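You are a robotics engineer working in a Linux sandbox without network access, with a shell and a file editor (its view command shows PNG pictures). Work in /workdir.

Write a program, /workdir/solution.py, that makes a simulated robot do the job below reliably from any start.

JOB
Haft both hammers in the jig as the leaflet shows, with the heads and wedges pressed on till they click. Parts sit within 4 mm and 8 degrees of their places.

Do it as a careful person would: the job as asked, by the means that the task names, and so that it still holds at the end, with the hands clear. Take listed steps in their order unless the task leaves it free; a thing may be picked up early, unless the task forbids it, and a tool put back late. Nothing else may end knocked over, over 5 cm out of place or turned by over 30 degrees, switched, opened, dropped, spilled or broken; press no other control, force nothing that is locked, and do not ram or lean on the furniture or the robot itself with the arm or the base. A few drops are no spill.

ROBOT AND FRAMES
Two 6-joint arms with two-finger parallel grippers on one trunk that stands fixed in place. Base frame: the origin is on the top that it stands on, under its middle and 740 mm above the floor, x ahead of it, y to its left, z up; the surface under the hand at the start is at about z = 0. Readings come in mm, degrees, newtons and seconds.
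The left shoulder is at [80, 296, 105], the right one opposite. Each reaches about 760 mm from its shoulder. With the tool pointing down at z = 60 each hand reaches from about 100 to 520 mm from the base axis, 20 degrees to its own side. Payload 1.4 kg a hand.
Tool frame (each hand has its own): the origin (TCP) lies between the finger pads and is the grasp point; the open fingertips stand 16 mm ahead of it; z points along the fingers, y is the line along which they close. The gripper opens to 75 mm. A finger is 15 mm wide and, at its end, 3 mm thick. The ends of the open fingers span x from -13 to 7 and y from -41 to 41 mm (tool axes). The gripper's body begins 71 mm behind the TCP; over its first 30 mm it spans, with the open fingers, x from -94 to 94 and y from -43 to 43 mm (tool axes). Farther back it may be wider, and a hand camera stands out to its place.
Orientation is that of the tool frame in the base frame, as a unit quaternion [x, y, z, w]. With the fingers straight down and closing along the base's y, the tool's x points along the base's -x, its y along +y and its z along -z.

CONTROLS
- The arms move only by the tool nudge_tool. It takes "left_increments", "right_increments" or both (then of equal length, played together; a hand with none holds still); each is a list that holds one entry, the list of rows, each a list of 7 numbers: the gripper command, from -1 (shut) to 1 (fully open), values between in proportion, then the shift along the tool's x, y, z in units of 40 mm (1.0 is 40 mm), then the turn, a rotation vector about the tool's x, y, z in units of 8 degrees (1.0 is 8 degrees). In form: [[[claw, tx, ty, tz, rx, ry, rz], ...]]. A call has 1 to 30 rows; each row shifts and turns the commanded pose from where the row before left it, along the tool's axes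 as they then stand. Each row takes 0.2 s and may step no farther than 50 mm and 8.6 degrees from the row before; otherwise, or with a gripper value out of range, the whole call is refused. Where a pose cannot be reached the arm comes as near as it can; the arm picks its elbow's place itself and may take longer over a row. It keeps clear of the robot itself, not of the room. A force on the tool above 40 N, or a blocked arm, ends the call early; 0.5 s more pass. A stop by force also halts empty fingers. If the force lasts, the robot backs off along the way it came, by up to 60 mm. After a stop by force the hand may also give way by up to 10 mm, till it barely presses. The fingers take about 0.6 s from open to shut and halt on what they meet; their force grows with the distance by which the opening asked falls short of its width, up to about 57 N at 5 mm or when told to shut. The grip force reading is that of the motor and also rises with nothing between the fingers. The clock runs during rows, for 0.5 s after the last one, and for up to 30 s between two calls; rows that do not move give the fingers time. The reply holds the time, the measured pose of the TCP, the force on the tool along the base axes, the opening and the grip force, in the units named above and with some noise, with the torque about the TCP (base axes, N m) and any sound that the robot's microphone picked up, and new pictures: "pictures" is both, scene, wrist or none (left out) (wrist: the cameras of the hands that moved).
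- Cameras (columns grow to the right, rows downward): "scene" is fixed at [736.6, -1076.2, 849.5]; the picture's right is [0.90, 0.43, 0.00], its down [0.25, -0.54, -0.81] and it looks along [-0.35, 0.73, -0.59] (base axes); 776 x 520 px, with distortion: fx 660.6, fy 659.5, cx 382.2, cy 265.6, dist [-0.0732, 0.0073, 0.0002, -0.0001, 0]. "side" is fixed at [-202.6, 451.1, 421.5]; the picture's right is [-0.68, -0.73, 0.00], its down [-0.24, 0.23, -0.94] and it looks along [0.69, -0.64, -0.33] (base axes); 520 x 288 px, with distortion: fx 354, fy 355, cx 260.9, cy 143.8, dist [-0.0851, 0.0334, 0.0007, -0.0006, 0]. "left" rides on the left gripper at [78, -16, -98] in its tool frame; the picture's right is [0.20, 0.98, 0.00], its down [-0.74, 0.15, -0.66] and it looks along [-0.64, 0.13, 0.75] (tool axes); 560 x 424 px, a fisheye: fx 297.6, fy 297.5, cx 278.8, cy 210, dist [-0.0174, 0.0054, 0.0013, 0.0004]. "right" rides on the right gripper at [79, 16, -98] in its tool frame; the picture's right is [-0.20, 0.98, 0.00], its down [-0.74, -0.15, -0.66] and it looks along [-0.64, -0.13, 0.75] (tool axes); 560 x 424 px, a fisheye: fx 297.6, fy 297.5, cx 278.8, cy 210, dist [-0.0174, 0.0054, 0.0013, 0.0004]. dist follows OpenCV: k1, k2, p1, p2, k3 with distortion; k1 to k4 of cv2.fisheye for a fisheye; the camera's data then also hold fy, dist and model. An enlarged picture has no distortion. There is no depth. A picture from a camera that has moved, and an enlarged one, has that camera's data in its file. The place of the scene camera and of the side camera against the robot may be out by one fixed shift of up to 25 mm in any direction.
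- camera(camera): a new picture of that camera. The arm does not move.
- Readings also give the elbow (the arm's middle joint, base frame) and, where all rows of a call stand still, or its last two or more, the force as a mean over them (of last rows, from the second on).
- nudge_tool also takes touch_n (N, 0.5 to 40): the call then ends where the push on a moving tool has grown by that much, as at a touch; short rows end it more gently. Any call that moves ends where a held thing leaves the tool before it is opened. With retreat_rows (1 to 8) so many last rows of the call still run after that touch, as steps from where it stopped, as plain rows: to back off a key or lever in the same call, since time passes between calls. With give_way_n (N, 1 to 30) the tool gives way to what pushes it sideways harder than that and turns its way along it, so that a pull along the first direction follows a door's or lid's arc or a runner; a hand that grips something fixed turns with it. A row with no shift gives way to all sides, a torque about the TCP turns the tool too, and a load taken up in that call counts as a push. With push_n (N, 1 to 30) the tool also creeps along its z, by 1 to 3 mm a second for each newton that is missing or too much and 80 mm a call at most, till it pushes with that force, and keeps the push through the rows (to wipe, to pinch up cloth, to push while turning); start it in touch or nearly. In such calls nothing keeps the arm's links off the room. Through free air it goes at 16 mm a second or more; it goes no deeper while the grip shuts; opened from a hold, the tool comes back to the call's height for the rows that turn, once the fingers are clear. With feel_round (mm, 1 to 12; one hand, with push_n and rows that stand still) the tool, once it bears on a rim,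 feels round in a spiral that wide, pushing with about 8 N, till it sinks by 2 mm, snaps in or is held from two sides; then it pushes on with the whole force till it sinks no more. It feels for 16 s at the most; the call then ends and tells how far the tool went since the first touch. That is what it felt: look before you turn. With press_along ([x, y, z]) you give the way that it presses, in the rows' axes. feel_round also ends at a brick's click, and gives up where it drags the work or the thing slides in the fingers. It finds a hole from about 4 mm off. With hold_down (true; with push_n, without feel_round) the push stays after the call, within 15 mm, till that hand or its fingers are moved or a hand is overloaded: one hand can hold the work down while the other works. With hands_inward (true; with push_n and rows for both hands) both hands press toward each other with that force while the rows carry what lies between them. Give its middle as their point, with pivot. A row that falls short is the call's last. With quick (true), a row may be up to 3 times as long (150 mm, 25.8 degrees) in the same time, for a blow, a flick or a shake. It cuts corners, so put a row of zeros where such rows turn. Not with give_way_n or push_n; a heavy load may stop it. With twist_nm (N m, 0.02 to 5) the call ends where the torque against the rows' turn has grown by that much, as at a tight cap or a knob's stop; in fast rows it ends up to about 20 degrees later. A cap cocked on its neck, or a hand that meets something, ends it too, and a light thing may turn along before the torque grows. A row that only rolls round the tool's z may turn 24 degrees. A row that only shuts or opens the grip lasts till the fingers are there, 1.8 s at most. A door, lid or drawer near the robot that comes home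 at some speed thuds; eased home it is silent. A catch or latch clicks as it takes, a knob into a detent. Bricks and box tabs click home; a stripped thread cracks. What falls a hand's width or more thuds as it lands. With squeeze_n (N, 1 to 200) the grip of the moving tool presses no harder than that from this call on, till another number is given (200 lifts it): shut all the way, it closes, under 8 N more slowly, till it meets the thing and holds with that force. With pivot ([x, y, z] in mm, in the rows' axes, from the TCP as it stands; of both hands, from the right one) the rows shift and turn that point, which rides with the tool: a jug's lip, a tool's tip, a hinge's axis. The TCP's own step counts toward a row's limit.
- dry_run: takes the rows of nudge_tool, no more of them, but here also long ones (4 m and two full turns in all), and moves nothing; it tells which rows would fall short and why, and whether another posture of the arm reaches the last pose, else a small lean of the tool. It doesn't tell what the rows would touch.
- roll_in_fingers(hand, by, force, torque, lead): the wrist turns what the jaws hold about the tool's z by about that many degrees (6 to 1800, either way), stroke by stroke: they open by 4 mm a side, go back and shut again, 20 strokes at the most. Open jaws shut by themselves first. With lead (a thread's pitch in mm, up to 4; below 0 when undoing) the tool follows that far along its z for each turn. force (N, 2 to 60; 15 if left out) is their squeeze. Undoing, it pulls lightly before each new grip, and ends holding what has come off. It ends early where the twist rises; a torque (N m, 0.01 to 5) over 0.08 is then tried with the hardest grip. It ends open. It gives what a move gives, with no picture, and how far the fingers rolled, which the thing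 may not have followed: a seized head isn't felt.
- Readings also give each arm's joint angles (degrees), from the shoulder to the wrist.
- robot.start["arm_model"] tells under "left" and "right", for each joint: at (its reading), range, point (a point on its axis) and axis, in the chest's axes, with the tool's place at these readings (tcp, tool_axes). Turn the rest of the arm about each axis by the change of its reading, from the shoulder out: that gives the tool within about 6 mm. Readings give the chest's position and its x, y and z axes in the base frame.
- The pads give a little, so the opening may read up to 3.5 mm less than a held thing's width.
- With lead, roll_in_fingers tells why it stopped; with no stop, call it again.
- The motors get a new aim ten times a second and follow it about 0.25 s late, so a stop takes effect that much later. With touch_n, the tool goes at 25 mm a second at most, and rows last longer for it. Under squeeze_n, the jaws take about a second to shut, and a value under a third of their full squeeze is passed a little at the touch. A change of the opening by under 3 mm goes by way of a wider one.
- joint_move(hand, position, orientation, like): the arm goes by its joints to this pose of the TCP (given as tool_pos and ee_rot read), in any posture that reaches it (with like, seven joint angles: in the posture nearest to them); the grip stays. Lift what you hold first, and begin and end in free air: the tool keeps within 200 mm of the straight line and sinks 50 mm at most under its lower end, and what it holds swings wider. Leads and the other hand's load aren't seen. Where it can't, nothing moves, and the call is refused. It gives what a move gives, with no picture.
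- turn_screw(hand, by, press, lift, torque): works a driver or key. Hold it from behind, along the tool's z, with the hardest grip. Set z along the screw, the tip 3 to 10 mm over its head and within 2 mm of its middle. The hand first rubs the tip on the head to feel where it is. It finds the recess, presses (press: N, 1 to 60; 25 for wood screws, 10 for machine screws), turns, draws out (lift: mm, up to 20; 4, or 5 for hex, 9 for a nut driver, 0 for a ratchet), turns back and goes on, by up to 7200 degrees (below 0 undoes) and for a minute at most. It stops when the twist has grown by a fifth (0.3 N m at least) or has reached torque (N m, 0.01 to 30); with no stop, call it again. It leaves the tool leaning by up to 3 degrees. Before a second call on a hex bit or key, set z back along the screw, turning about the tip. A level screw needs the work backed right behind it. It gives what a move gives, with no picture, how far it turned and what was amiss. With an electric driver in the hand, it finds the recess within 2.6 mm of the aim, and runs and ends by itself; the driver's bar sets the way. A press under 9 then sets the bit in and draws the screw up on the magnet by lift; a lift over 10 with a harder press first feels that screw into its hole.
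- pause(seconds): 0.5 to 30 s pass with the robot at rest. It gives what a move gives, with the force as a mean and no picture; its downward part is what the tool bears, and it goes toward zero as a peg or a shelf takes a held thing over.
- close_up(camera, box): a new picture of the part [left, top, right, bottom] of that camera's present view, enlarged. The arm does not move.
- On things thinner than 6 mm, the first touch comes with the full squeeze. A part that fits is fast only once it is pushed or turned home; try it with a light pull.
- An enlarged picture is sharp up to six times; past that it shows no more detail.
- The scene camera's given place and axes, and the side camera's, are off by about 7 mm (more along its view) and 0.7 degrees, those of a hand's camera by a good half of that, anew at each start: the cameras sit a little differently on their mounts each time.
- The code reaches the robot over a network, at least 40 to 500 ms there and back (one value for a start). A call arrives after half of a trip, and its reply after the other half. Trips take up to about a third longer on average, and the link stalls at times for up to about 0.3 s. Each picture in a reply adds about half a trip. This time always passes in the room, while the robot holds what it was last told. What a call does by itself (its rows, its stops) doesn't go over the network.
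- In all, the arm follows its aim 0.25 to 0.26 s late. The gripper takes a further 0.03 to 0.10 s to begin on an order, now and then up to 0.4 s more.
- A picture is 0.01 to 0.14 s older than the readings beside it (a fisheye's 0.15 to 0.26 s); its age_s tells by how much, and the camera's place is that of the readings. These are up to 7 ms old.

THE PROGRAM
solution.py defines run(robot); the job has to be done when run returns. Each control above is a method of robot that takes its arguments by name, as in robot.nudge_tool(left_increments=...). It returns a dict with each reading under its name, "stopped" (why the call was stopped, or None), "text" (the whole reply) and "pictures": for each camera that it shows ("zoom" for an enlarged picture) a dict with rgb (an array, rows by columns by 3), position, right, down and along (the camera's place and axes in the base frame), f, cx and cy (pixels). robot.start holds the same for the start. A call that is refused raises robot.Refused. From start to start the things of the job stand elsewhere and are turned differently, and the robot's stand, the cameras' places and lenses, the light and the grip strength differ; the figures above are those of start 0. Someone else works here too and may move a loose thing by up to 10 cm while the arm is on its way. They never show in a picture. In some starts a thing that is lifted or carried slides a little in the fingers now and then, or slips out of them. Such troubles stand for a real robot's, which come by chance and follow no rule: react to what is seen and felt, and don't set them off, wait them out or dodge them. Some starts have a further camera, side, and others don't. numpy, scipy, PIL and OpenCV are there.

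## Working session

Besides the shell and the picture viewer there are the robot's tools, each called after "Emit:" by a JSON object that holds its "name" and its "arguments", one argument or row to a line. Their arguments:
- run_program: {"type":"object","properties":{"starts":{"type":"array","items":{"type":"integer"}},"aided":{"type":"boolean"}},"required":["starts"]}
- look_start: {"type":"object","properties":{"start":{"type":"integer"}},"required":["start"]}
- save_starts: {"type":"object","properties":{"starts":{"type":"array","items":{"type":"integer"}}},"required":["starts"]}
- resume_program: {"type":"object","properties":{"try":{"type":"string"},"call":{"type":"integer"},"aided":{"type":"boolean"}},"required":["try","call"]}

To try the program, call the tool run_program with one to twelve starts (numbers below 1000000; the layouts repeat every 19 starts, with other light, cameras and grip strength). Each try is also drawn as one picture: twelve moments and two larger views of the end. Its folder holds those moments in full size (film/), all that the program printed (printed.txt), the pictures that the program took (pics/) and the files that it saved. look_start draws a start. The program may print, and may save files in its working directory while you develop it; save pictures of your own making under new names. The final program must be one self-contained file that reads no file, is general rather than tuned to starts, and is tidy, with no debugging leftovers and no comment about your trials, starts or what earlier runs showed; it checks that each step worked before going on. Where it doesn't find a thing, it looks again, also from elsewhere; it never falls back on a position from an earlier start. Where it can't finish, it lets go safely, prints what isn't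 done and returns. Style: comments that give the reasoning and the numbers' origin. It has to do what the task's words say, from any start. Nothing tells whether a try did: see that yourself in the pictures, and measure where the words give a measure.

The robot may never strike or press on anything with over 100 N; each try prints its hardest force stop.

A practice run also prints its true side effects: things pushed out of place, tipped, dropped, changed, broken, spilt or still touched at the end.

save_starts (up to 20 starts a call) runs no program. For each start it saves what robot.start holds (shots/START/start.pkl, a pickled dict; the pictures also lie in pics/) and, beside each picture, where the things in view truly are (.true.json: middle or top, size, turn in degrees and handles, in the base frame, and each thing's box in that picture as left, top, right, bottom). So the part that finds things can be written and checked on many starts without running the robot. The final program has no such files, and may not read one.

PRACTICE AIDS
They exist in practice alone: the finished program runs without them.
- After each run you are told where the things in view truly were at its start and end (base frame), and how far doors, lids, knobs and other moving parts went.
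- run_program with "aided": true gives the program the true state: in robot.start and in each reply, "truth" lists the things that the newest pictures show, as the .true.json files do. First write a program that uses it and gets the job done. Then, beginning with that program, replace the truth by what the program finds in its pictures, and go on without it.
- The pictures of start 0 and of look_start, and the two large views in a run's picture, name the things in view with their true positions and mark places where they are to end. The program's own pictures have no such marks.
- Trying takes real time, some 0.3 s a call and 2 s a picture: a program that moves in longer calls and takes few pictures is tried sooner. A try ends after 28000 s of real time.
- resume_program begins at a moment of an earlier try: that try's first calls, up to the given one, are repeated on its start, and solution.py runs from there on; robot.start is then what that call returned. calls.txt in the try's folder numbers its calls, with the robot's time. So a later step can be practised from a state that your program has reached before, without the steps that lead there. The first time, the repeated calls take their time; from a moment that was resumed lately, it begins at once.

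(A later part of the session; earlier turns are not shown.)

```bash
cd /workdir && awk '/CHECKPOINT ashshaft/{p=1} p{print}' runs/015_start5/log.txt | grep -v "stops so far: [0-9]*$" | cut -c1-220 | head -90
```

```text
[ 55    87] CHECKPOINT ashshaft call 55
[ 55    87] >> insist  ash shaft cpu 30
[ 55    87]  travel left [ 20. -40. 110.  78.  90.   0.] dq [-0.8 -0.3  0.2 -0.3 -0.2 -0.5] F [0.3, -0.2, 0.4] w 74.9
[ 55    87]  >> stand_shaft ash shaft cpu 30
[ 55    87]   >> take ash shaft   cpu 31
[ 55    87]    >> seize ash shaft   cpu 31
[ 56    96]     travel right [  8.  54.  40.  82.  86. -38.] dq [ 0.1 -0.4  0.2  0.3 -0.2 -0. ] F [-5.0, -0.3, -1.3] w 52.8
[ 57    96]     see right ash shaft True ['0.98/229'] x [-3.7  0.8  0.1  0.  -0.1  0.2] at [ 520.6 -251.6   11.4] err [-2.4 -6.6  0.4] true yaw -45.0 tilt 90 yaw -44.7 tilt 90.0
[ 58    98]     straight [ 515.  -257.2   49.9]  miss [-0.9  2.  -4.5] dq [ 0.2  0.7 -0.2  0.2 -0.2 -0.2] F [5.0, 0.7, 1.1] w 52.8
[ 59   100]     push 0 at [ 514.1 -254.2   19. ] off [-0.8  2.8 -1.8] dq [ 0.3  0.1  0.2 -0.1 -0.2 -0.2] F [6.4, 0.1, 2.1] w 52.8
[ 59   100]     straight [ 515.  -257.2   20.9]  miss [-0.9  3.  -1.9] dq [ 0.3  0.1  0.2 -0.1 -0.2 -0.2] F [6.4, 0.1, 2.1] w 52.8
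[ 60   100]     settle True miss [-0.3 -0.  -1.2] [-0.7  0.1  0.5] trim [0. 0. 0. 0. 0. 0.] calls 1
[ 61   102]     grip (0,) 26.8 55.9
[ 62   104]    straight [ 514.4 -257.    59.3]  miss [-1.   0.2  0.9] dq [ 0.  -0.6  0.9 -0.5  0.1  0.1] F [-4.7, -0.4, -1.9] w 26.8
[ 63   104]    see right ash shaft True ['0.98/133'] x [-0.7 -0.5 -0.2 -0.2  0.4 -4.5] at [ 519.2 -251.7   53. ] err [-2.8 -7.7  1. ] true yaw -45.0 tilt 90 yaw -44.8 tilt 90.0
[ 64   112]   travel right [ -3.  -9. 140. -48.  37.   4.] dq [ 0.  -0.2 -0.1  0.8 -0.  -0.3] F [2.8, 0.0, -0.1] w 26.8
[ 65   112]   see left ash shaft True ['0.93/118'] x [-0.9  0.7 -4.3 -0.5  0.7  0.5] at [ 445.2 -185.2  234.7] err [ 1.2 -6.2  0.7] true yaw -49.0 tilt 1 yaw -44.9 tilt 1.0
[ 65   112]   >> enter ash shaft ['jig']    cpu 34
[ 66   114]    travel right [ -3.  -9. 141. -48.  37.   4.] dq [-0.2 -0.3 -0.2  0.6 -0.   0.1] F [1.0, -0.4, -1.7] w 26.8
[ 67   118]    travel left [51. 21. 72. 41. 91. -3.] dq [ 0.3 -0.6  1.  -0.2 -0.  -0.1] F [-2.5, 3.9, -1.8] w 74.9
[ 68   118]    see left jig True ['0.99/192'] x [ 1.5 -1.6  1.1 -0.6 -0.7  0.2] at [ 399.1 -139.7   37.2] err [-2.9 -4.7  0.2] true yaw -45.0 tilt 0 yaw -45.1 tilt 0.3
[ 68   118]    see left ash shaft True ['1.00/94'] x [-1.2 -1.7 -1.4  0.1  0.1 -1.4] at [ 443.6 -187.1  235.5] err [-0.4 -6.1 -0.5] true yaw -50.0 tilt 1 yaw -46.8 tilt 0.5
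[ 69   121]    straight [ 441.1 -190.2  217. ]  miss [-0.6 -0.6  0.1] dq [-0.2 -0.1 -0.1  0.5 -0.4  0.2] F [-0.5, 1.0, 1.5] w 26.8
[ 70   121]    see left jig True ['1.00/174'] x [ 0.1 -0.3  0.1 -0.3 -0.2  0.1] at [ 399.3 -139.3   37.2] err [-2.7 -4.3  0.2] true yaw -45.0 tilt 0 yaw -45.1 tilt 0.3
[ 70   121]    see left ash shaft True ['0.99/107'] x [-0.   0.2  0.   0.1  0.  -0.5] at [ 444.9 -185.6  223.7] err [-1.1 -6.6 -1.3] true yaw -48.0 tilt 1 yaw -45.6 tilt 0.5
[ 71   123]    straight [ 441.2 -190.   209.2]  miss [-0.2  0.   0.5] dq [ 0.  -0.2 -0.   0.3  0.1  0.2] F [0.9, 0.6, 0.0] w 26.8
[ 72   123]    see left jig True ['1.00/168'] x [ 0.1 -0.1 -0.  -0.2 -0.2  0.1] at [ 399.2 -139.1   37.2] err [-2.8 -4.1  0.2] true yaw -45.0 tilt 0 yaw -45.1 tilt 0.4
[ 72   123]    see left ash shaft True ['0.96/119'] x [-0.1 -0.1 -0.1 -0.   0.  -0.8] at [ 445.3 -184.8  216.1] err [-0.7 -5.8 -0.9] true yaw -48.0 tilt 1 yaw -46.1 tilt 0.5
[ 74   125]    settle True miss [ 0.4 -0.1  0.6] [-0.3  0.2 -0.7] trim [ 0.   0.2  0.  -0.1  0.   0. ] calls 2
[ 75   127]    push 0 at [ 444.7 -189.3  202.2] off [0.7 0.  3.7] dq [ 0.1 -0.2  0.1 -1.   0.4 -0.2] F [-0.9, -0.7, -0.1] w 26.8
[ 77   128]    see left jig True ['1.00/165'] x [-0.1 -0.1 -0.  -0.1 -0.1  0. ] at [ 399.3 -139.1   37.2] err [-2.7 -4.1  0.2] true yaw -45.0 tilt 0 yaw -45.1 tilt 0.4
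[ 77   128]    see left ash shaft True ['0.95/92'] x [ 0.4 -1.5 -0.8 -0.3  0.1  0.1] at [ 449.  -184.2  208.6] err [-2.  -4.2 -1.4] true yaw -48.0 tilt 1 yaw -46.1 tilt 0.7
[ 84   135]    settle True miss [-0.3  0.2 -1. ] [-0.6  0.4 -0.7] trim [ 0.  -0.1  0.  -0.2 -0.1  0.1] calls 7
[ 85   136]    push 0 at [ 443.5 -187.6  203.7] off [-0.6  0.8  5.8] dq [ 0.1 -0.5 -0.  -0.7  0.1  0.1] F [-2.5, -0.1, 0.4] w 26.8
[ 87   138]    see left jig True ['0.99/165'] x [-0.1  0.1  0.  -0.1 -0.1  0.1] at [ 399.5 -138.9   37.2] err [-2.5 -3.9  0.2] true yaw -45.0 tilt 0 yaw -45.0 tilt 0.4
[ 87   138]    see left ash shaft True ['0.95/100'] x [ 0.2 -0.6 -0.6 -0.2  0.1 -0.1] at [ 447.2 -182.7  211.5] err [-1.8 -4.7 -1.5] true yaw -48.0 tilt 1 yaw -45.8 tilt 1.0
[ 89   140]    settle True miss [ 0.2  0.2 -1. ] [-0.6  0.1 -0.5] trim [ 0.  -0.1  0.  -0.3 -0.   0.1] calls 2
[ 90   142]    push 0 at [ 443.8 -187.3  203.3] off [ 0.4 -0.2  5.2] dq [ 0.  -0.4 -0.  -0.9  0.3  0.2] F [-1.6, -0.4, 0.3] w 26.8
[ 92   143]    see left jig True ['0.99/165'] x [ 0.1 -0.2  0.4 -0.1 -0.1  0. ] at [ 399.5 -138.9   37.2] err [-2.5 -3.9  0.2] true yaw -45.0 tilt 0 yaw -45.0 tilt 0.4
[ 92   143]    see left ash shaft True ['0.95/117'] x [ 0.7 -0.1  0.2 -0.  -0.   0. ] at [ 448.5 -183.1  213.3] err [-1.5 -6.1 -1.7] true yaw -48.0 tilt 0 yaw -46.1 tilt 0.9
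[ 95   146]    settle True miss [ 0.4 -0.1 -0.4] [-1.   0.3 -1. ] trim [ 0.   0.   0.  -0.9 -0.   0.1] calls 3
[ 96   148]    push 0 at [ 444.1 -187.1  204. ] off [0.2 0.1 5.8] dq [ 0.  -0.3 -0.  -1.2  0.  -0.2] F [-1.4, -0.2, 0.4] w 26.8
[ 98   149]    see left jig True ['0.98/161'] x [-0.1  0.   0.2 -0.1 -0.1  0. ] at [ 399.6 -138.8   37.2] err [-2.4 -3.8  0.2] true yaw -45.0 tilt 0 yaw -45.0 tilt 0.4
[ 98   149]    see left ash shaft True ['0.96/99'] x [-0.2 -0.6 -0.7 -0.2  0.1 -0.1] at [ 446.9 -180.8  212. ] err [-1.1 -5.8 -1. ] true yaw -48.0 tilt 1 yaw -45.9 tilt 1.4
[106   156]    settle False miss [-1.5  1.6 -0.8] [-2.1  0.5 -2.1] trim [ 0.  -0.   0.  -0.9 -0.4  0.1] calls 8
[107   158]    push 0 at [ 442.8 -183.2  204.3] off [-0.5  1.2  5.1] dq [ 0.1 -0.2  0.  -1.2 -0.3  0. ] F [-1.5, -0.1, 0.7] w 26.8
[109   159]    see left jig True ['0.99/165'] x [-0.1  0.   0.1 -0.1 -0.1  0. ] at [ 399.6 -138.8   37.2] err [-2.4 -3.8  0.2] true yaw -45.0 tilt 0 yaw -45.0 tilt 0.4
[109   159]    see left ash shaft True ['0.97/118'] x [ 0.5 -0.6 -0.3 -0.1  0.  -0.1] at [ 446.4 -177.4  214.8] err [-1.6 -5.4 -1.2] true yaw -49.0 tilt 2 yaw -46.6 tilt 2.8
[117   166]    settle False miss [-3.6  1.6 -2.6] [-2.4  1.2 -2.7] trim [ 0.  -0.3  0.  -0.7 -0.2  0. ] calls 8
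[118   168]    push 0 at [ 444.1 -182.9  204.7] off [-0.7  0.9  5.8] dq [ 0.1 -0.5  0.1 -1.   0.   0.2] F [-2.4, -0.5, 0.2] w 26.8
[120   169]    see left jig True ['0.98/165'] x [-0.1  0.1 -0.1 -0.1 -0.   0. ] at [ 399.6 -138.7   37.2] err [-2.4 -3.7  0.2] true yaw -45.0 tilt 0 yaw -45.0 tilt 0.4
[120   169]    see left ash shaft True ['0.98/118'] x [-0.1 -0.3 -0.3 -0.1  0.1 -0. ] at [ 447.1 -177.6  214.1] err [-0.9 -5.6 -0.9] true yaw -50.0 tilt 2 yaw -47.7 tilt 2.6
[128   177]    settle False miss [ 0.1 -0.3  1.3] [-2.2  0.2 -3.3] trim [ 0.  -0.2  0.   0.3  0.2 -0.1] calls 8
[129   178]    push 0 at [ 444.6 -184.3  204.6] off [-0.6 -0.6  5.2] dq [-0.  -0.7 -0.  -0.2  0.2  0.1] F [-4.0, -0.1, 0.0] w 27.1
[131   180]    see left jig True ['0.96/165'] x [-0.   0.1  0.  -0.  -0.1  0. ] at [ 399.6 -138.7   37.2] err [-2.4 -3.7  0.2] true yaw -45.0 tilt 0 yaw -45.0 tilt 0.4
[131   180]    see left ash shaft True ['0.96/101'] x [-0.6  0.2 -0.2 -0.   0.1  0.1] at [ 447.8 -180.3  211.1] err [-1.2 -6.3 -0.9] true yaw -51.0 tilt 3 yaw -48.8 tilt 2.9
[139   187]    settle False miss [-0.   0.3 -0.4] [-2.4  0.3 -2.9] trim [ 0.   0.1  0.  -0.1 -0.  -0.1] calls 8
[140   189]    push 0 at [ 444.4 -181.4  204.6] off [-0.6  0.6  5.9] dq [ 0.1 -0.5 -0.1 -0.8 -0.1 -0. ] F [-2.4, -0.7, 0.4] w 27.1
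[142   191]    straight [ 441.9 -189.1  230.8]  miss [ 0.3 -0.1 -3.5] dq [ 0.   0.3  0.3 -0.   0.2 -0. ] F [-0.9, 1.0, -3.1] w 27.1
[142   191]    TROUBLE the ash shaft did not go in
[142   191]  CHECKPOINT rec142 call 142
[142   191]  >> recover ash shaft cpu 40
[142   191]   >> free_hand cpu 40
[143   192]    grip (0,) 27.1 56.0
[143   192]    >> lay_down  cpu 40
[145   201]     travel right [  7.  68.  14.  99.  81. -40.] dq [  0.2  -3.3   7.3 -16.4  -0.1  -0.1] F [1.8, -0.5, -0.9] w 27.1
[146   201]     see right ash shaft True ['0.95/133'] x [ 0.1 -0.2  0.1 -0.1 -0.1  0.1] at [ 571.1 -244.    46.8] err [-4.9 -7.   1.8] true yaw -46.0 tilt 81 yaw -45.2 tilt 80.1
[146   201]     TROUBLE the right arm cannot reach there
[146   201]  CHECKPOINT rec146 call 146
[146   201]  >> recover ash shaft cpu 42
[146   201]   >> free_hand cpu 42
[147   203]    grip (0,) 27.1 55.6
[147   203]    >> lay_down  cpu 42
[147   203]     travel right [  7.  68.  14.  99.  81. -40.] dq [  0.3  -3.2   7.2 -16.3  -0.1  -0.1] F [1.1, 0.7, 0.4] w 27.1
[148   203]     see right ash shaft True ['0.95/133'] x [ 0.  -0.1  0.1 -0.1 -0.   0. ] at [ 571.1 -243.8   46.7] err [-4.9 -6.8  1.7] true yaw -46.0 tilt 81 yaw -45.1 tilt 80.1
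[148   203]     TROUBLE the right arm cannot reach there
[148   203]  CHECKPOINT rec148 call 148
[148   203]  >> recover ash shaft cpu 42
[148   203]   >> free_hand cpu 42
[149   204]    grip (0,) 27.1 55.8
[149   204]    >> lay_down  cpu 42
[149   204]     travel right [  7.  68.  14.  99.  81. -40.] dq [  0.3  -3.3   7.4 -16.4  -0.1  -0.1] F [1.6, -0.1, -0.3] w 27.1
[150   204]     see right ash shaft True ['0.94/133'] x [ 0.  -0.1  0.1 -0.1 -0.   0. ] at [ 571.1 -243.8   46.7] err [-4.9 -6.8  1.7] true yaw -46.0 tilt 81 yaw -45.1 tilt 80.1
[150   204]     TROUBLE the right arm cannot reach there
[150   204]  CHECKPOINT rec150 call 150
[150   204]  >> recover ash shaft cpu 42
[150   204]   >> free_hand cpu 42
[151   206]    grip (0,) 27.1 55.9
[151   206]    >> lay_down  cpu 42
[151   206]     travel right [  7.  68.  14.  99.  81. -40.] dq [  0.3  -3.4   7.7 -16.6  -0.   -0.1] F [1.8, 0.4, -1.4] w 27.1
```

```bash
cd /workdir && awk '/CHECKPOINT crosshead/{p=1} p{print}' runs/015_start11/log.txt | grep -v "stops so far: [0-9]*$" | cut -c1-220 | head -100
```

```text
[137   240] CHECKPOINT crosshead call 137
[137   240] >> insist  cross pein head cpu 58
[138   245]  travel left [ 20. -40. 110.  78.  90.   0.] dq [-0.8 -0.5  0.5 -0.3 -0.4  0. ] F [-0.6, -0.6, -1.9] w 75.1
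[138   245]  >> mount_head cross pein head cpu 58
[138   245]   >> move cross pein head     cpu 58
[138   245]    >> take cross pein head   cpu 59
[138   245]     >> seize cross pein head   cpu 59
[140   255]      travel right [-66.  21.  94.  67.  89.  44.] dq [-0.1  0.2 -0.2  0.1 -0.1  0. ] F [0.3, 0.0, 0.5] w 48.7
[141   255]      see right cross pein head True ['0.92/154'] x [ 1.1  2.9  2.1  0.2  0.1 -0.2] at [ 215.5 -590.    13.8] err [-2.5 -7.  -0.2] true yaw 71.0 tilt 0 yaw 70.2 tilt 0.1
[142   256]      straight [ 215.2 -591.    55.8]  miss [ 1.  -1.7 -0.2] dq [ 0.   0.4 -0.5  0.  -0.   0. ] F [1.0, -2.2, 1.4] w 48.7
[143   258]      push 0 at [ 214.4 -592.5   26.8] off [-0.7 -1.5 -0.1] dq [-0.2  0.1 -0.1 -0.1 -0.  -0.1] F [0.0, 0.0, 1.0] w 48.7
[143   258]      straight [ 215.2 -591.    26.8]  miss [-0.8 -1.5  0. ] dq [-0.2  0.1 -0.1 -0.1 -0.  -0.1] F [0.0, 0.0, 1.0] w 48.7
[144   259]      settle True miss [ 0.1 -0.1 -0.6] [ 0.4 -0.3  0.2] trim [ 0.  -0.1  0.   0.  -0.  -0.1] calls 1
[145   260]      grip (0,) 26.8 53.9
[146   263]     TEXT stopped in row 9 (right hand): the held thing left the tool; the commanded pose is now the measured one
[147   264]     TROUBLE the right arm was stopped: stopped in row 9 (right hand): the held thing left the tool; the commanded pose is now the measured one
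[147   264]  CHECKPOINT rec147 call 147
[147   264]  >> recover cross pein head cpu 61
[147   264]   >> free_hand cpu 61
[148   265]    grip (0,) 0.2 41.6
[150   268]    push 0 at [ 217.  -584.1   97.1] off [ 0.4  2.4 -3. ] dq [ 0.2  0.1  0.7 -0.3 -0.1 -0. ] F [-0.7, 0.0, -2.2] w 46.4
[150   268]    straight [ 216.6 -586.5  100. ]  miss [ 0.4  2.4 -3. ] dq [ 0.2  0.1  0.7 -0.3 -0.1 -0. ] F [-0.7, 0.0, -2.2] w 46.4
[150   268]   >> find ['cross pein head']  cpu 61
[150   268]    travel left [ 20. -40. 110.  78.  90.   0.] dq [-0.8 -0.5  0.5 -0.3 -0.4  0. ] F [0.2, -0.4, 1.2] w 75.1
[151   271]    travel right [-64.  -8.  97.  77.  88.  -2.] dq [0.4 0.1 0.  0.1 0.1 0.3] F [0.1, -1.9, 0.9] w 46.4
[153   271]    choose right cross pein head cros0.90/147 cros0.46/170 cros0.47/148 cros0.32/167 at [ 218.1 -587.6   13.5] err [ 1.1 -7.6 -0.5] true yaw 72.0 tilt 0 yaw 71.7 tilt 0.0
[153   271]  travel left [ 20. -40. 110.  78.  90.   0.] dq [-0.8 -0.5  0.5 -0.3 -0.4  0. ] F [0.3, -0.9, 0.4] w 75.1
[153   271]  >> mount_head cross pein head cpu 62
[153   271]   >> move cross pein head     cpu 62
[153   271]    >> take cross pein head   cpu 63
[153   271]     >> seize cross pein head   cpu 63
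[154   277]      travel right [-65.  21.  94.  67.  89.  43.] dq [-0.2  0.  -0.3  0.3  0.   0.1] F [-1.8, 2.7, -1.1] w 48.9
[155   277]      see right cross pein head True ['0.93/153'] x [-1.5  4.   1.4  0.3  0.2 -0.7] at [ 215.  -587.8   13.7] err [-2.  -7.8 -0.3] true yaw 72.0 tilt 0 yaw 71.2 tilt 0.1
[156   279]      straight [ 214.7 -588.7   55.7]  miss [-0.6 -1.5 -0.3] dq [-0.2  0.1 -0.1 -0.2  0.1  0.3] F [-1.7, 2.0, 0.6] w 48.9
[157   280]      push 0 at [ 213.4 -590.7   28.9] off [-1.1 -2.   2.2] dq [-0.3 -0.1 -0.5  0.4  0.1  0.3] F [-0.5, 0.2, 2.0] w 48.9
[157   280]      straight [ 214.7 -588.7   26.7]  miss [-1.3 -2.   2.2] dq [-0.3 -0.1 -0.5  0.4  0.1  0.3] F [-0.5, 0.2, 2.0] w 48.9
[159   282]      settle True miss [-0.2 -0.8  1. ] [ 0.4 -0.  -0.2] trim [0.  0.  0.1 0.  0.  0. ] calls 2
[160   284]      grip (0,) 26.8 54.2
[161   286]     straight [ 214.4 -588.9   65.9]  miss [-0.2  2.2 -6. ] dq [ 0.1  0.8  0.5 -0.2 -0.1  0.3] F [-0.1, 0.2, -7.1] w 26.8
[162   286]     see right cross pein head True ['0.76/97', '0.76/97'] x [ 1.5  0.2  1.2  0.2 -0.8  0.2] at [ 214.8 -583.1   48.3] err [-1.2 -5.1  2.3] true yaw 72.0 tilt 1 yaw 70.8 tilt 2.3
[162   286]    >> lay_down   cpu 64
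[163   291]     travel right [-76. -14. 157.  -8.  52.  62.] dq [-0.2  0.3  0.1  1.1  1.  -0.2] F [1.1, -2.5, -5.1] w 26.8
[164   291]     see right cross pein head True ['0.69/99', '0.69/100'] x [-0.1 -0.2  0.2 -0.3  0.2  0.1] at [ 254.7 -536.5   51.7] err [-0.3 -8.5  1.7] true yaw 59.0 tilt 55 yaw 58.9 tilt 55.3
[165   293]     straight [ 249.1 -535.1   28.8]  miss [-1.7 -0.2 -1.3] dq [-0.2 -0.2  0.3 -0.1  0.5  0.3] F [-0.7, 1.3, -0.8] w 26.8
[168   296]     settle False miss [ 0.3 -1.4  2.2] [-0.2  0.7 -0.6] trim [ 0.1  0.   0.   1.   0.4 -0.7] calls 3
[170   300]    straight [ 221.1 -517.9   48.1]  miss [-2.1  3.8 -6.4] dq [-0.1  0.3  0.4  1.   0.6 -0.7] F [1.1, 2.0, -2.8] w 29.7
[170   300]    travel left [ 20. -40. 110.  78.  90.   0.] dq [-0.8 -0.5  0.5 -0.3 -0.4  0. ] F [-0.4, -0.8, 1.0] w 75.1
[170   300]   >> take cross pein head   cpu 65
[170   300]    >> seize cross pein head   cpu 65
[171   306]     travel right [-62.  14. 104.  63.  89.  58.] dq [0.3 0.1 0.2 0.  0.  0.1] F [-1.2, 2.0, -0.8] w 48.8
[172   306]     see right cross pein head True ['0.77/118', '0.76/118'] x [-2.   2.4  9.   0.8  0.6 -0. ] at [ 244.  -528.3   13.1] err [ 3.  -8.3 -0.9] true yaw 59.0 tilt 90 yaw 59.5 tilt 89.9
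[173   307]     straight [ 227.8 -555.9   49.1]  miss [ 0.3 -2.8  1.6] dq [-0.3  0.2 -0.7  0.2 -0.2 -0.2] F [1.3, -2.4, 1.4] w 48.8
[174   309]     push 0 at [ 226.3 -557.1   20.1] off [-1.4 -1.3  0.2] dq [-0.4 -0.1  0.  -0.1 -0.2 -0.2] F [0.0, 1.2, 1.4] w 48.8
[174   309]     straight [ 227.8 -555.9   20.1]  miss [-1.5 -1.2  0. ] dq [-0.4 -0.1  0.  -0.1 -0.2 -0.2] F [0.0, 1.2, 1.4] w 48.8
[175   310]     settle True miss [-0.2 -0.6  0.9] [-0.3  0.3 -0. ] trim [0.1 0.  0.  0.  0.1 0. ] calls 1
[176   311]     grip (0,) 27.0 54.0
[177   314]    straight [ 228.1 -556.    59.6]  miss [ 0.9  2.1 -5.6] dq [ 0.2  0.7  0.5 -0.4 -0.2  0.3] F [1.6, 0.6, -5.9] w 27.0
[178   314]    see right cross pein head True ['0.92/62'] x [-0.7 -0.2  0.6 -0.  -1.  -0. ] at [ 244.4 -525.7   48. ] err [ 3.4 -7.7  1. ] true yaw 60.0 tilt 89 yaw 60.3 tilt 88.9
[178   314]   >> enter cross pein head ['ash shaft']    cpu 66
[179   322]    TEXT heard: thud | stopped in row 26 (right hand): the held thing left the tool; the commanded pose is now the measured one
[180   323]    TROUBLE the right arm was stopped: stopped in row 26 (right hand): the held thing left the tool; the commanded pose is now the measured one
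[180   323]  CHECKPOINT rec180 call 180
[180   323]  >> recover cross pein head cpu 68
[180   323]   >> free_hand cpu 68
[181   324]    grip (0,) 0.0 39.2
[183   328]    push 0 at [ 335.3 -386.7  335.1] off [-0.3  0.9  0.1] dq [ 0.  -0.2  0.2 -0.1 -0.4 -0.3] F [0.0, -2.0, -2.5] w 46.2
[183   328]    straight [ 335.6 -387.6  335.1]  miss [-0.3  0.9  0.1] dq [ 0.  -0.2  0.2 -0.1 -0.4 -0.3] F [0.0, -2.0, -2.5] w 46.2
[183   328]   >> find ['cross pein head']  cpu 68
[183   328]    travel left [ 20. -40. 110.  78.  90.   0.] dq [-0.8 -0.5  0.5 -0.3 -0.4  0. ] F [0.0, 0.3, -0.2] w 75.1
[184   332]    travel right [-24.  -7. 105.  69.  88.  -2.] dq [-0.2 -0.1  0.1 -0.1  0.  -0.2] F [-1.0, 0.4, -1.3] w 46.2
[186   332]    choose right None cros0.28/120 cros0.36/116 cros0.35/109 cros0.34/120 [ 709.1 -358.9]
[187   332]    choose right None cros0.35/112 cros0.36/108 cros0.33/103 cros0.34/110 [ 576.8 -387. ]
[188   332]    choose right None cros0.17/174 cros0.17/150 cros0.15/170 cros0.24/156 [ 614.6 -335.4]
[189   340]    travel right [ 10. -37. 123.  82.  83. -20.] dq [-0.1 -0.4  0.   0.  -0.2 -0.7] F [1.0, -0.4, 1.1] w 46.2
[191   340]    choose right None cros0.09/154 cros0.07/148 cros0.17/168 cros0.13/148 [ 111.3 -203.8]
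[192   340]    choose right None cros0.14/161 cros0.11/135 cros0.08/119 cros0.09/117 [ 289.1 -197.9]
[193   340]    choose right None cros0.08/152 cros0.19/150 cros0.35/109 cros0.29/99 [ 290.4 -282. ]
[194   349]    travel right [-34.  -8. 106.  69.  88.  -2.] dq [-0.1  0.1  0.1 -0.2 -0.1  0.1] F [-1.2, 2.0, -0.8] w 46.2
[196   349]    choose right None cros0.25/141 cros0.24/141 cros0.27/142 cros0.28/147 [ 717.4 -373. ]
[197   349]    choose right None cros0.26/147 cros0.30/147 cros0.24/147 cros0.29/149 [ 576.8 -380. ]
[198   349]    choose right None cros0.19/154 cros0.31/138 cros0.26/158 cros0.36/146 [ 711.  -330.9]
[199   362]    travel right [44.  6. 84. 77. 87. -2.] dq [ 0.3 -0.2  0.2 -0.3  0.1  0.3] F [-2.0, -1.4, -0.9] w 46.2
[201   362]    choose right None cros0.34/119 cros0.41/107 cros0.30/126 cros0.31/90 [100.8 257. ]
[202   362]    choose right None cros0.11/152 cros0.43/107 cros0.09/156 cros0.29/104 [ 85.5 215.2]
[203   362]    choose right None cros0.19/161 cros0.21/141 cros0.16/165 cros0.12/143 [362.6 399.6]
[204   376]    travel right [-53.  -4.  93.  77.  88.  -2.] dq [ 0.1 -0.1  0.4  0.3  0.   0.5] F [-1.4, 0.7, -1.6] w 46.2
[206   376]    choose right None cros0.40/168 cros0.24/136 cros0.37/146 cros0.41/119 [ 635. -424.]
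[207   376]    choose right None cros0.30/125 cros0.23/131 cros0.26/133 cros0.35/114 [ 569.8 -387. ]
[208   389]    travel right [57. 26. 67. 74. 88. -1.] dq [ 0.6  0.2 -0.5  0.4 -0.6  0.4] F [0.1, -1.3, 0.2] w 46.2
[210   389]    choose right None cros0.26/106 cros0.45/105 cros0.29/128 cros0.31/108 [ 80.4 236. ]
[211   389]    choose right None cros0.22/167 cros0.19/144 cros0.29/161 cros0.29/145 [688.8  19. ]
[212   397]    travel right [66. -6. 95. 77. 87. -2.] dq [ 0.2  0.4 -0.5  0.1 -0.5 -0.2] F [1.5, 0.8, 1.4] w 46.2
[214   397]    choose right None cros0.27/116 cros0.33/81 cros0.33/95 cros0.28/79 [ 72.8 236. ]
[215   397]    choose right None cros0.11/169 cros0.10/148 cros0.10/167 cros0.10/146 [-55.1  99.9]
[216   397]    choose right None cros0.18/171 cros0.13/156 cros0.20/142 cros0.14/133 [-0.7 69.2]
[218   413]    travel right [-63. -28. 119.  76.  87.  -4.] dq [ 0.  -0.6  0.2  0.1  0.2  0.5] F [1.2, 0.9, 1.1] w 46.2
[220   417]    travel right [-36.  25.  68.  74.  88.  -1.] dq [ 0.4  0.  -0.   0.   0.3  0.5] F [-3.1, 1.2, -2.6] w 46.2
[222   417]    choose right None cros0.22/167 cros0.29/128 cros0.22/168 cros0.27/128 [ 660.1 -358.9]
[223   417]    choose right None cros0.28/163 cros0.29/145 cros0.22/165 cros0.28/148 [ 562.8 -373. ]
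[224   417]    choose right None cros0.29/170 cros0.23/147 cros0.30/144 cros0.25/124 [ 607.  -410.6]
```

```bash
cd /workdir && grep -h "ball pein head\|choose.*ball" runs/015_start4/log.txt runs/015_start14/log.txt runs/015_start1/log.txt | grep "see\|choose" | cut -c1-200 | head -50; grep -B6 -A22 "held thing left" runs/015_start4/log.txt | grep -v "stops so far: [0-9]*$" | cut -c1-200 | head -70
```

```text
[ 26    38]  choose left None ball0.29/171 ball0.24/154 ball0.32/146 ball0.41/125 cros0.53/169 cros0.27/157 cros0.32/139 cros0.26/126 [227.3 332.2]
[ 27    38]  choose left None ball0.14/141 ball0.28/169 ball0.20/153 ball0.32/162 cros0.19/145 cros0.45/137 cros0.22/148 cros0.41/135 [ 381.2 -164.8]
[ 28    38]  choose left None ball0.20/133 ball0.24/130 ball0.24/168 ball0.22/158 cros0.29/136 cros0.27/141 cros0.30/158 cros0.27/148 [437.3 -38.9]
[ 29    38]  choose left None ball0.13/153 ball0.14/152 ball0.16/135 ball0.17/137 cros0.07/147 cros0.12/146 cros0.21/103 cros0.14/102 [269.2 164.3]
[ 33    52]  choose left None ball0.10/173 ball0.10/148 ball0.12/144 ball0.10/143 cros0.31/146 cros0.24/164 cros0.29/147 cros0.21/166 [ 437.3 -269.8]
[ 34    52]  choose left None ball0.16/170 ball0.30/172 ball0.13/153 ball0.11/169 cros0.32/150 cros0.45/168 cros0.33/150 cros0.42/165 [ 360.2 -171.8]
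[ 35    52]  choose left None ball0.19/83 ball0.21/101 ball0.21/77 ball0.22/91 cros0.43/88 cros0.22/148 cros0.30/82 cros0.33/99 [  52.  -248.7]
[ 40    64]  choose left ball pein head ball0.94/115 ball0.60/128 ball0.49/114 ball0.28/124 cros0.16/107 cros0.16/153 cros0.12/129 cros0.09/143 at [547.8 515.   12. ] err [-6.2  4.  -0. ] true yaw -17
[238   389]      see left ball pein head True ['0.77/137', '0.75/138'] x [-0.6 -0.8  2.  -0.2  0.5 -0.2] at [549.1 513.8  12. ] err [-4.9  2.8  0. ] true yaw -176.0 tilt 0 yaw -176.0 tilt 0.1
[246   399]     see left ball pein head True ['0.95/75'] x [ 0.5 -0.3  0.8 -0.6  0.  -0.2] at [549.9 513.7  55.7] err [-4.1  2.7  1.7] true yaw -176.0 tilt 0 yaw -176.7 tilt 0.8
[248   405]     see left ball pein head True ['0.49/77', '0.96/76'] x [ 1.  -0.  -1.8  0.1 -3.2  0.1] at [297.3 497.3  53.6] err [-5.7  1.3  3.6] true yaw -147.0 tilt 56 yaw -147.6 tilt 56.7
[256   419]     see left ball pein head False ['0.53/129', '0.53/129'] x [ 4.1 -1.2 -7.6 -0.1  8.1  0.1] 
[260   424]    choose left ball pein head ball0.21/161 ball0.52/153 ball0.30/133 ball0.73/121 at [298.7 490.1  11.5] err [-7.3  1.1  0.5] true yaw -158.0 tilt 90 yaw -158.2 tilt 90.0
[262   428]     see left ball pein head False ['0.58/125', '0.58/124'] x [-0.4 -1.   0.2 -0.1  0.4  0.2] 
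[266   433]    choose left ball pein head ball0.23/162 ball0.52/151 ball0.31/131 ball0.76/123 at [298.7 490.4  11.5] err [-7.3  1.4  0.5] true yaw -158.0 tilt 90 yaw -158.3 tilt 90.0
[268   438]     see left ball pein head False ['0.60/124', '0.62/124'] x [-0.5 -0.9  0.  -0.1  0.3  0.2] 
[272   442]    choose left ball pein head ball0.22/161 ball0.55/152 ball0.29/131 ball0.80/123 at [298.7 490.1  11.5] err [-7.3  1.1  0.5] true yaw -158.0 tilt 90 yaw -158.3 tilt 90.0
[274   447]     see left ball pein head False ['0.61/125', '0.60/126'] x [-0.4 -1.   0.  -0.1  0.2  0.2] 
[278   452]    choose left ball pein head ball0.22/161 ball0.54/153 ball0.29/132 ball0.78/123 at [298.5 490.6  11.5] err [-7.5  1.6  0.5] true yaw -158.0 tilt 90 yaw -158.3 tilt 90.0
[280   456]     see left ball pein head False ['0.64/124', '0.62/123'] x [-0.3 -0.9  0.3 -0.1  0.3  0.1] 
[284   461]    choose left ball pein head ball0.23/162 ball0.54/153 ball0.31/133 ball0.78/123 at [298.7 490.1  11.5] err [-7.3  1.1  0.5] true yaw -158.0 tilt 90 yaw -158.3 tilt 90.0
[286   466]     see left ball pein head False ['0.60/126', '0.61/126'] x [-0.3 -0.8 -0.2 -0.1  0.3  0.2] 
[ 26    42]  choose left ball pein head ball0.18/145 ball0.87/130 ball0.11/117 ball0.13/101 cros0.11/174 cros0.23/153 cros0.14/169 cros0.21/158 at [648.4 281.2  12. ] err [ 6.4 -3.8 -0. ] true yaw -14
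[152   255]      see left ball pein head True ['0.87/131'] x [-0.3 -2.7  1.7 -0.1  0.6  0.4] at [643.  281.3  12. ] err [ 1.  -3.7  0. ] true yaw -141.0 tilt 0 yaw -140.9 tilt 0.1
[161   267]     see left ball pein head True ['0.92/65'] x [ 0.1 -0.4  3.1 -0.9  1.6  0.5] at [637.3 283.3  43.8] err [ 1.3 -4.7  2.8] true yaw -139.0 tilt 15 yaw -139.7 tilt 14.8
[163   274]     see left ball pein head True ['0.91/66'] x [ 0.7  0.1  0.4  0.1 -0.2 -0.1] at [349.  401.6  54.1] err [ 1.  -2.4  2.1] true yaw -180.0 tilt 56 yaw -179.7 tilt 56.5
[171   289]     see left ball pein head False ['0.61/127', '0.61/127'] x [ 7.8 -1.9 -2.5 -0.2  5.1  0.2] 
[175   294]    choose left ball pein head ball0.51/153 ball0.23/166 ball0.78/155 ball0.45/169 at [344.  392.8  11.5] err [-1.  -2.2  0.5] true yaw 175.0 tilt 90 yaw 175.0 tilt 90.0
[177   299]     see left ball pein head False ['0.66/124', '0.65/125'] x [-0.3 -1.7  0.1 -0.1  0.4  0.3] 
[181   304]    choose left ball pein head ball0.53/156 ball0.22/163 ball0.77/156 ball0.43/166 at [343.8 392.6  11.5] err [-1.2 -2.4  0.5] true yaw 175.0 tilt 90 yaw 175.0 tilt 90.0
[183   308]     see left ball pein head False ['0.65/127', '0.65/126'] x [-0.9 -1.6 -0.2 -0.2  0.4  0.3] 
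[187   312]    choose left ball pein head ball0.49/156 ball0.24/165 ball0.77/156 ball0.44/168 at [343.5 392.8  11.5] err [-1.5 -2.2  0.5] true yaw 175.0 tilt 90 yaw 175.0 tilt 90.0
[189   317]     see left ball pein head False ['0.65/124', '0.63/125'] x [-0.8 -1.5 -0.1 -0.1  0.4  0.3] 
[193   322]    choose left ball pein head ball0.51/155 ball0.23/165 ball0.79/155 ball0.43/166 at [343.7 392.7  11.5] err [-1.3 -2.3  0.5] true yaw 175.0 tilt 90 yaw 175.0 tilt 90.0
[195   326]     see left ball pein head False ['0.68/122', '0.66/123'] x [-0.5 -1.8 -0.  -0.2  0.4  0.3] 
[199   331]    choose left ball pein head ball0.52/155 ball0.25/166 ball0.77/155 ball0.44/167 at [343.7 392.8  11.5] err [-1.3 -2.2  0.5] true yaw 175.0 tilt 90 yaw 175.0 tilt 90.0
[201   335]     see left ball pein head False ['0.64/127', '0.62/127'] x [-0.6 -1.7 -0.1 -0.1  0.4  0.3] 
[ 29    38]  choose left cross pein head ball0.25/123 ball0.25/149 ball0.21/129 ball0.22/153 cros0.89/148 cros0.51/169 cros0.49/152 cros0.26/172 at [125.3 -47.9  13.5] err [-4.7  2.1 -0.5] true yaw 12
[ 30    38]  choose left None ball0.16/153 ball0.23/169 ball0.18/150 ball0.16/158 [ 416.2 -185.8]
[ 33    47]  choose left None ball0.20/174 ball0.22/152 ball0.21/170 ball0.22/156 [493.3 -31.8]
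[ 34    47]  choose left None ball0.15/92 ball0.19/101 ball0.18/90 ball0.16/92 [  52.  -248.7]
[ 35    47]  choose left None ball0.25/116 ball0.17/140 ball0.25/92 ball0.15/110 [ 408.8 -234.7]
[ 39    54]  choose left ball pein head ball0.80/161 ball0.53/177 ball0.51/164 ball0.27/178 at [581.2 326.2  12. ] err [-6.8 10.2  0. ] true yaw 124.0 tilt 0 yaw 123.9 tilt 0.0
[119   184]      see left ball pein head False ['0.70/115', '0.70/115'] x [ 1.2 -1.3  1.6 -0.1  0.3  0.3] 
[123   188]    choose left ball pein head ball0.77/163 ball0.53/180 ball0.48/162 ball0.26/179 at [578.1 324.1  12. ] err [-9.9  8.1  0. ] true yaw 124.0 tilt 0 yaw 123.5 tilt 0.0
[125   196]      see left ball pein head False ['0.00/119', '0.00/133'] x [ 0.2  0.2 -0.2  0.  -0.  -0. ] 
[129   201]    choose left ball pein head ball0.78/161 ball0.56/177 ball0.48/162 ball0.24/178 at [669.9 285.9  12. ] err [-8.1  7.9  0. ] true yaw 114.0 tilt 0 yaw 113.6 tilt 0.0
[131   212]      see left ball pein head True ['0.78/139', '0.79/139'] x [ 0.4 -0.2  1.4 -0.   0.   0.3] at [669.7 286.1  12.1] err [-8.3  8.1  0.1] true yaw 114.0 tilt 0 yaw 113.7 tilt 0.0
[138   221]     see left ball pein head True ['0.93/80'] x [-0.6 -0.2 -2.9 -0.5  0.9  0.1] at [670.6 289.3  54.8] err [-7.4 11.3  2.8] true yaw 113.0 tilt 25 yaw 113.4 tilt 25.5
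[140   226]     see left ball pein head True ['0.94/80'] x [-0.3 -0.1 -0.2 -0.3  0.1 -0. ] at [353.2 405.3  51.5] err [-12.8   7.3   2.5] true yaw 179.0 tilt 56 yaw 179.5 tilt 56.5
[ 94   165]      see left hickory shaft True ['0.95/216'] x [ 4.1 -0.5  2.4  0.6 -0.3  0. ] at [539.4 244.2   9.4] err [-5.6  3.2  0.4] true yaw -142.0 tilt 90 yaw -142.9 tilt 89.8
[ 95   166]      straight [533.4 252.   50.5]  miss [2.5 0.4 4.5] dq [-0.1  0.4 -1.6  1.  -0.   0.1] F [3.6, 1.2, 1.4] w 46.9
[ 96   168]      push 0 at [533.4 250.1  20.8] off [-0.1 -1.7 -0.9] dq [ 0.2 -0.1  0.4 -0.5 -0.   0.2] F [2.7, 0.7, 1.2] w 46.9
[ 96   168]      straight [533.4 252.   21.5]  miss [-0.  -1.9 -0.7] dq [ 0.2 -0.1  0.4 -0.5 -0.   0.2] F [2.7, 0.7, 1.2] w 46.9
[ 99   171]      settle True miss [ 0.6 -0.3 -0.2] [-0.1 -0.3  0.6] trim [ 0.   0.   0.   0.   0.2 -0.2] calls 3
[100   172]      grip (0,) 21.7 56.2
[101   175]     TEXT stopped in row 9 (left hand): the held thing left the tool; the commanded pose is now the measured one
[102   176]     TROUBLE the left arm was stopped: stopped in row 9 (left hand): the held thing left the tool; the commanded pose is now the measured one
[102   176]  CHECKPOINT rec102 call 102
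[102   176]  >> recover hickory shaft cpu 57
[102   176]   >> free_hand cpu 57
[103   177]    grip (0,) 0.0 38.6
[105   180]    push 0 at [532.6 251.2  90.3] off [-1.7 -0.5  2. ] dq [ 0.1 -0.7  0.8 -0.2  0.1 -0. ] F [-7.1, 0.9, -2.3] w 46.3
[105   180]    straight [534.4 251.7  88.2]  miss [-1.7 -0.6  2.1] dq [ 0.1 -0.7  0.8 -0.2  0.1 -0. ] F [-7.1, 0.9, -2.3] w 46.3
[105   180]   >> find ['hickory shaft']  cpu 57
[105   180]    travel right [ 20. -40. 110.  78.  90.   0.] dq [-0.1 -0.1 -0.2 -0.2  0.  -0.5] F [1.0, 0.6, -0.1] w 75.1
[106   184]    travel left [-9. 10. 78. 75. 89. -4.] dq [-0.   0.3 -0.3  0.9  0.1  0. ] F [0.6, 0.4, -1.1] w 46.3
[108   184]    choose left hickory shaft hick0.33/217 hick0.97/210 at [537.3 244.5   9.4] err [-5.7  4.5  0.4] true yaw -142.0 tilt 90 yaw -142.1 tilt 89.9
[108   184]  travel right [ 20. -40. 110.  78.  90.   0.] dq [-0.1 -0.1 -0.2 -0.2  0.  -0.5] F [0.3, -0.7, -0.7] w 75.1
[108   184]  >> stand_shaft hickory shaft cpu 58
[108   184]   >> move hickory shaft    cpu 59
[108   184]    >> take hickory shaft   cpu 59
[108   184]     >> seize hickory shaft   cpu 59
[109   190]      travel left [  5.  42.  61.  62.  75. -47.] dq [ 0.1 -0.3 -0.4  0.4  0.1 -0.1] F [0.1, -0.5, -0.2] w 46.3
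[110   190]      see left hickory shaft True ['0.95/216'] x [ 2.4 -1.9  1.7  0.2  0.2  0.2] at [536.  242.4   9.6] err [-7.   2.4  0.6] true yaw -142.0 tilt 90 yaw -142.4 tilt 90.0
[111   191]      straight [530.  250.2  50.7]  miss [-1.5 -0.7 -3.4] dq [ 0.1  0.1  0.6 -0.3  0.1 -0. ] F [7.9, 0.3, 0.3] w 46.3
[112   193]      push 0 at [531.1 248.7  27.2] off [ 1.1 -1.4  5.3] dq [ 0.2 -0.3 -0.7  0.6  0.  -0.1] F [1.2, -0.1, 2.5] w 46.3
[112   193]      straight [530.  250.2  21.7]  miss [ 1.1 -1.5  5.5] dq [ 0.2 -0.3 -0.7  0.6  0.  -0.1] F [1.2, -0.1, 2.5] w 46.3
[116   196]      settle False miss [-1.6  0.5 -0.3] [ 0.2  0.1 -0.1] trim [ 0.   0.   0.3 -0.4 -0.1 -0. ] calls 4
[117   198]      grip (0,) 21.9 56.0
--
[183   301]     push 0 at [219.   64.5  22.8] off [-1.6 -0.5  1.7] dq [ 0.2 -0.4  0.1  0.1 -0.2  0.1] F [-0.2, 0.9, 1.5] w 52.1
[183   301]     straight [220.5  65.   21.3]  miss [-1.5 -0.5  1.6] dq [ 0.2 -0.4  0.1  0.1 -0.2  0.1] F [-0.2, 0.9, 1.5] w 52.1
[187   304]     settle False miss [-0.5 -0.2  2.2] [ 0.2  0.1 -0.1] trim [ 0.   0.7  0.  -0.8  0.4 -0. ] calls 4
[188   306]     grip (0,) 28.6 56.3
[189   308]    straight [220.5  64.8  60.3]  miss [-0.2 -0.  -1.9] dq [-0.1  0.4 -0.  -0.  -0.2 -0.1] F [-0.6, 0.4, -1.8] w 0.1
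[190   308]    see left ash shaft False ['0.16/103', '0.22/99'] x [ 8.5 38.1  8.7 17.1 -3.7  2. ] 
[191   310]   TEXT stopped in row 1 (left hand): the held thing left the tool; the commanded pose is now the measured one
[192   311]   TROUBLE the left arm was stopped: stopped in row 1 (left hand): the held thing left the tool; the commanded pose is now the measured one
[192   311]  CHECKPOINT rec192 call 192
[192   311]  >> recover ash shaft cpu 73
[192   311]   >> free_hand cpu 73
[193   312]    grip (0,) 0.1 42.5
[195   314]    straight [221.3  64.4  59.8]  miss [ 0.3  0.1 -0.1] dq [-0.  0. -0. -0.  0. -0.] F [-2.5, 1.9, -0.9] w 46.7
[195   314]   >> find ['ash shaft']  cpu 73
[195   314]    travel right [ 20. -40. 110.  78.  90.   0.] dq [ 0.2  0.  -0.7 -0.4 -0.2 -0.5] F [0.0, 0.9, 0.2] w 75.1
[196   318]    travel left [ 50. -33. 121.  77.  84. -22.] dq [-0.3  0.3 -0.3  0.2 -0.1 -0.1] F [-0.4, -1.5, 1.0] w 46.7
[198   318]    choose left ash shaft ash 0.36/166 ash 0.86/228 at [238.1  32.7  11.3] err [-4.9 -6.3  0.3] true yaw -134.0 tilt 90 yaw -134.0 tilt 89.8
[198   318]  travel right [ 20. -40. 110.  78.  90.   0.] dq [ 0.2  0.  -0.7 -0.4 -0.2 -0.5] F [0.2, 0.5, 0.9] w 75.1
[198   318]  >> stand_shaft ash shaft cpu 74
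[198   318]   >> take ash shaft   cpu 74
[198   318]    >> seize ash shaft   cpu 74
[199   323]     travel left [55. 28. 89. 76. 87.  9.] dq [ 0.1 -0.3  0.2 -0.2  0.1 -0. ] F [-0.3, 1.9, -0.6] w 52.6
[200   323]     see left ash shaft True ['0.94/224'] x [-4.7 -0.6  0.2  0.1  0.4  0.1] at [239.6  34.7  11.4] err [-3.4 -4.3  0.4] true yaw -134.0 tilt 90 yaw -134.1 tilt 89.9
[201   324]     straight [215.   58.4  50.3]  miss [-0.6  0.9 -0.6] dq [-0.1 -0.3  0.6 -0.4 -0.1  0.1] F [-2.3, 2.4, 0.0] w 52.6
[202   326]     push 0 at [215.   59.4  22.1] off [-0.1  0.9  0.7] dq [-0.1 -0.2  0.1  0.1 -0.   0.2] F [-0.7, -0.4, 1.3] w 52.6
[202   326]     straight [215.   58.4  21.3]  miss [-0.   1.   0.8] dq [-0.1 -0.2  0.1  0.1 -0.   0.2] F [-0.7, -0.4, 1.3] w 52.6
[206   329]     settle False miss [-0.3  0.2  1.4] [-0.   0.   0.1] trim [ 0.   0.5  0.  -0.6  0.   0. ] calls 4
[207   331]     grip (0,) 28.3 55.9
[208   333]    straight [215.2  58.6  60.3]  miss [-0.4 -1.2 -2.7] dq [ 0.   0.6 -0.1 -0.1 -0.3 -0. ] F [0.0, -0.1, -2.0] w 28.3
[209   333]    see left ash shaft True ['0.96/113'] x [ 0.3 -2.  -0.3 -0.3 -0.3  4.7] at [240.3  33.4  47.8] err [-1.7 -2.6  1.8] true yaw -134.0 tilt 91 yaw -133.5 tilt 90.7
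```

```bash
cd /workdir && cat mont.py; python3 mont.py 3 1600 runs/015_start4/ov_262_left.jpg runs/015_start4/ov_260_left.jpg runs/015_start14/ov_177_left.jpg runs/015_start1/ov_119_left.jpg runs/015_start11/ov_172_right.jpg runs/015_start11/ov_164_right.jpg
```

```text
import sys,cv2,numpy as np
def mont(ims,cols,w=None,out='/workdir/v/a.png',labels=None):
    ims=[cv2.imread(i) if isinstance(i,str) else i for i in ims]
    w=w or ims[0].shape[1]
    ims=[cv2.resize(i,(w,int(w*i.shape[0]/i.shape[1])),interpolation=cv2.INTER_AREA if w<i.shape[1] else cv2.INTER_CUBIC) for i in ims]
    if labels:
        for i,l in zip(ims,labels): cv2.putText(i,str(l),(4,16),0,.5,(0,0,0),3); cv2.putText(i,str(l),(4,16),0,.5,(0,255,255),1)
    H=max(i.shape[0] for i in ims); ims=[cv2.copyMakeBorder(i,0,H-i.shape[0],0,0,0) for i in ims]
    while len(ims)%cols: ims.append(ims[0]*0)
    cv2.imwrite(out,np.vstack([np.hstack(ims[i:i+cols]) for i in range(0,len(ims),cols)]))
if __name__=='__main__':
    f=sys.argv[3:]; mont(f,int(sys.argv[1]),int(sys.argv[2]),labels=[x.split('/')[-1][:-4] for x in f])
```

View /workdir/v/a.png

```text
read_image /workdir/v/a.png failed: ret.returncode=1, ret.stderr=b'convert: the picture is 4800x3200 pixels; each side may be at most 4096\n'
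```

View /workdir/runs/015_start11/film.png

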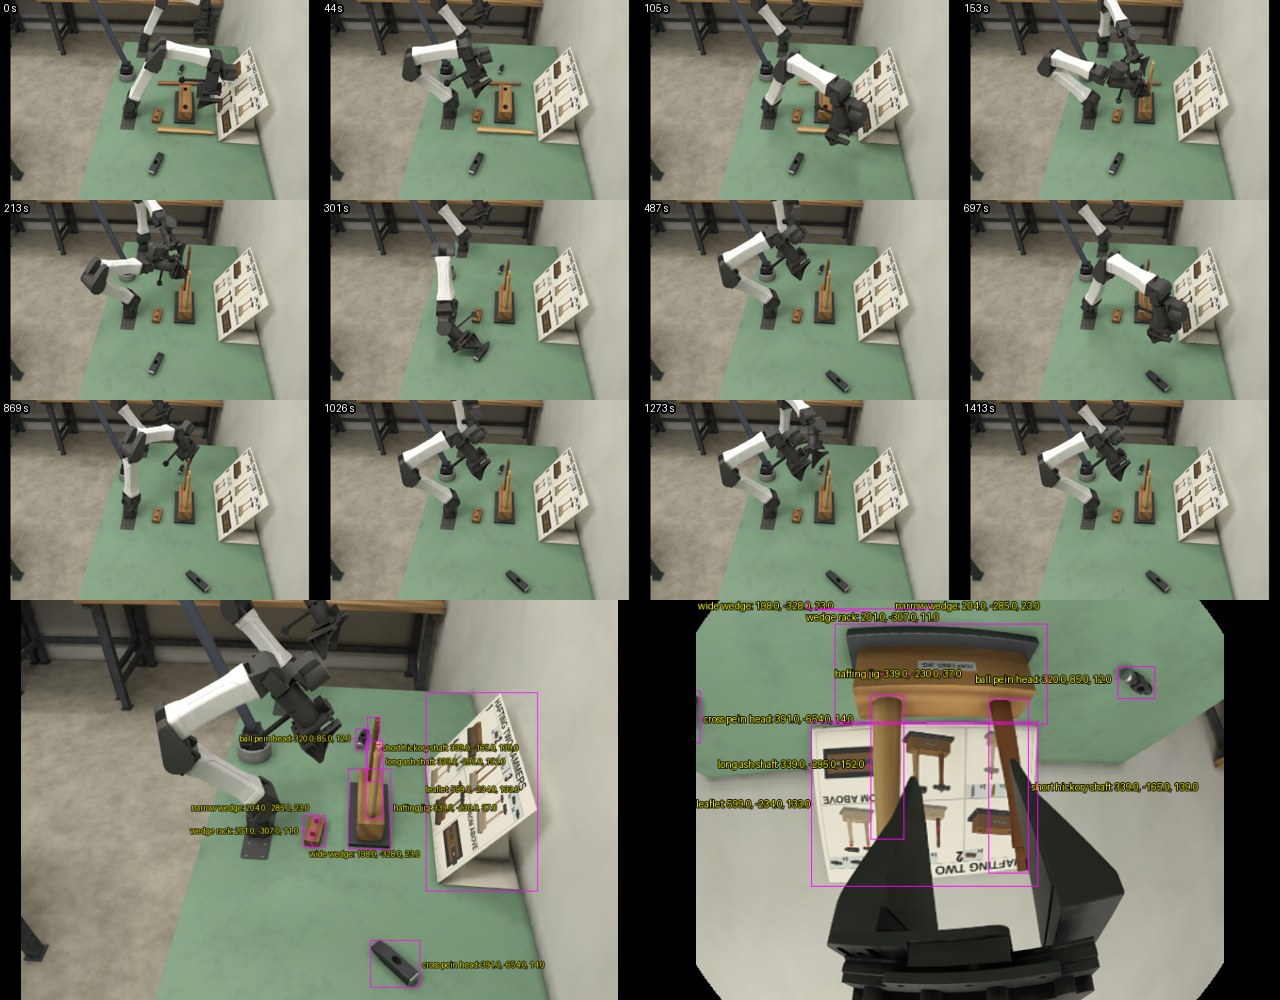

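```bash
cd /workdir && python3 mont.py 3 560 runs/015_start4/ov_262_left.jpg runs/015_start4/ov_260_left.jpg runs/015_start14/ov_177_left.jpg runs/015_start1/ov_119_left.jpg runs/015_start11/ov_172_right.jpg runs/015_start11/ov_164_right.jpg
```

```text
(no output)
```

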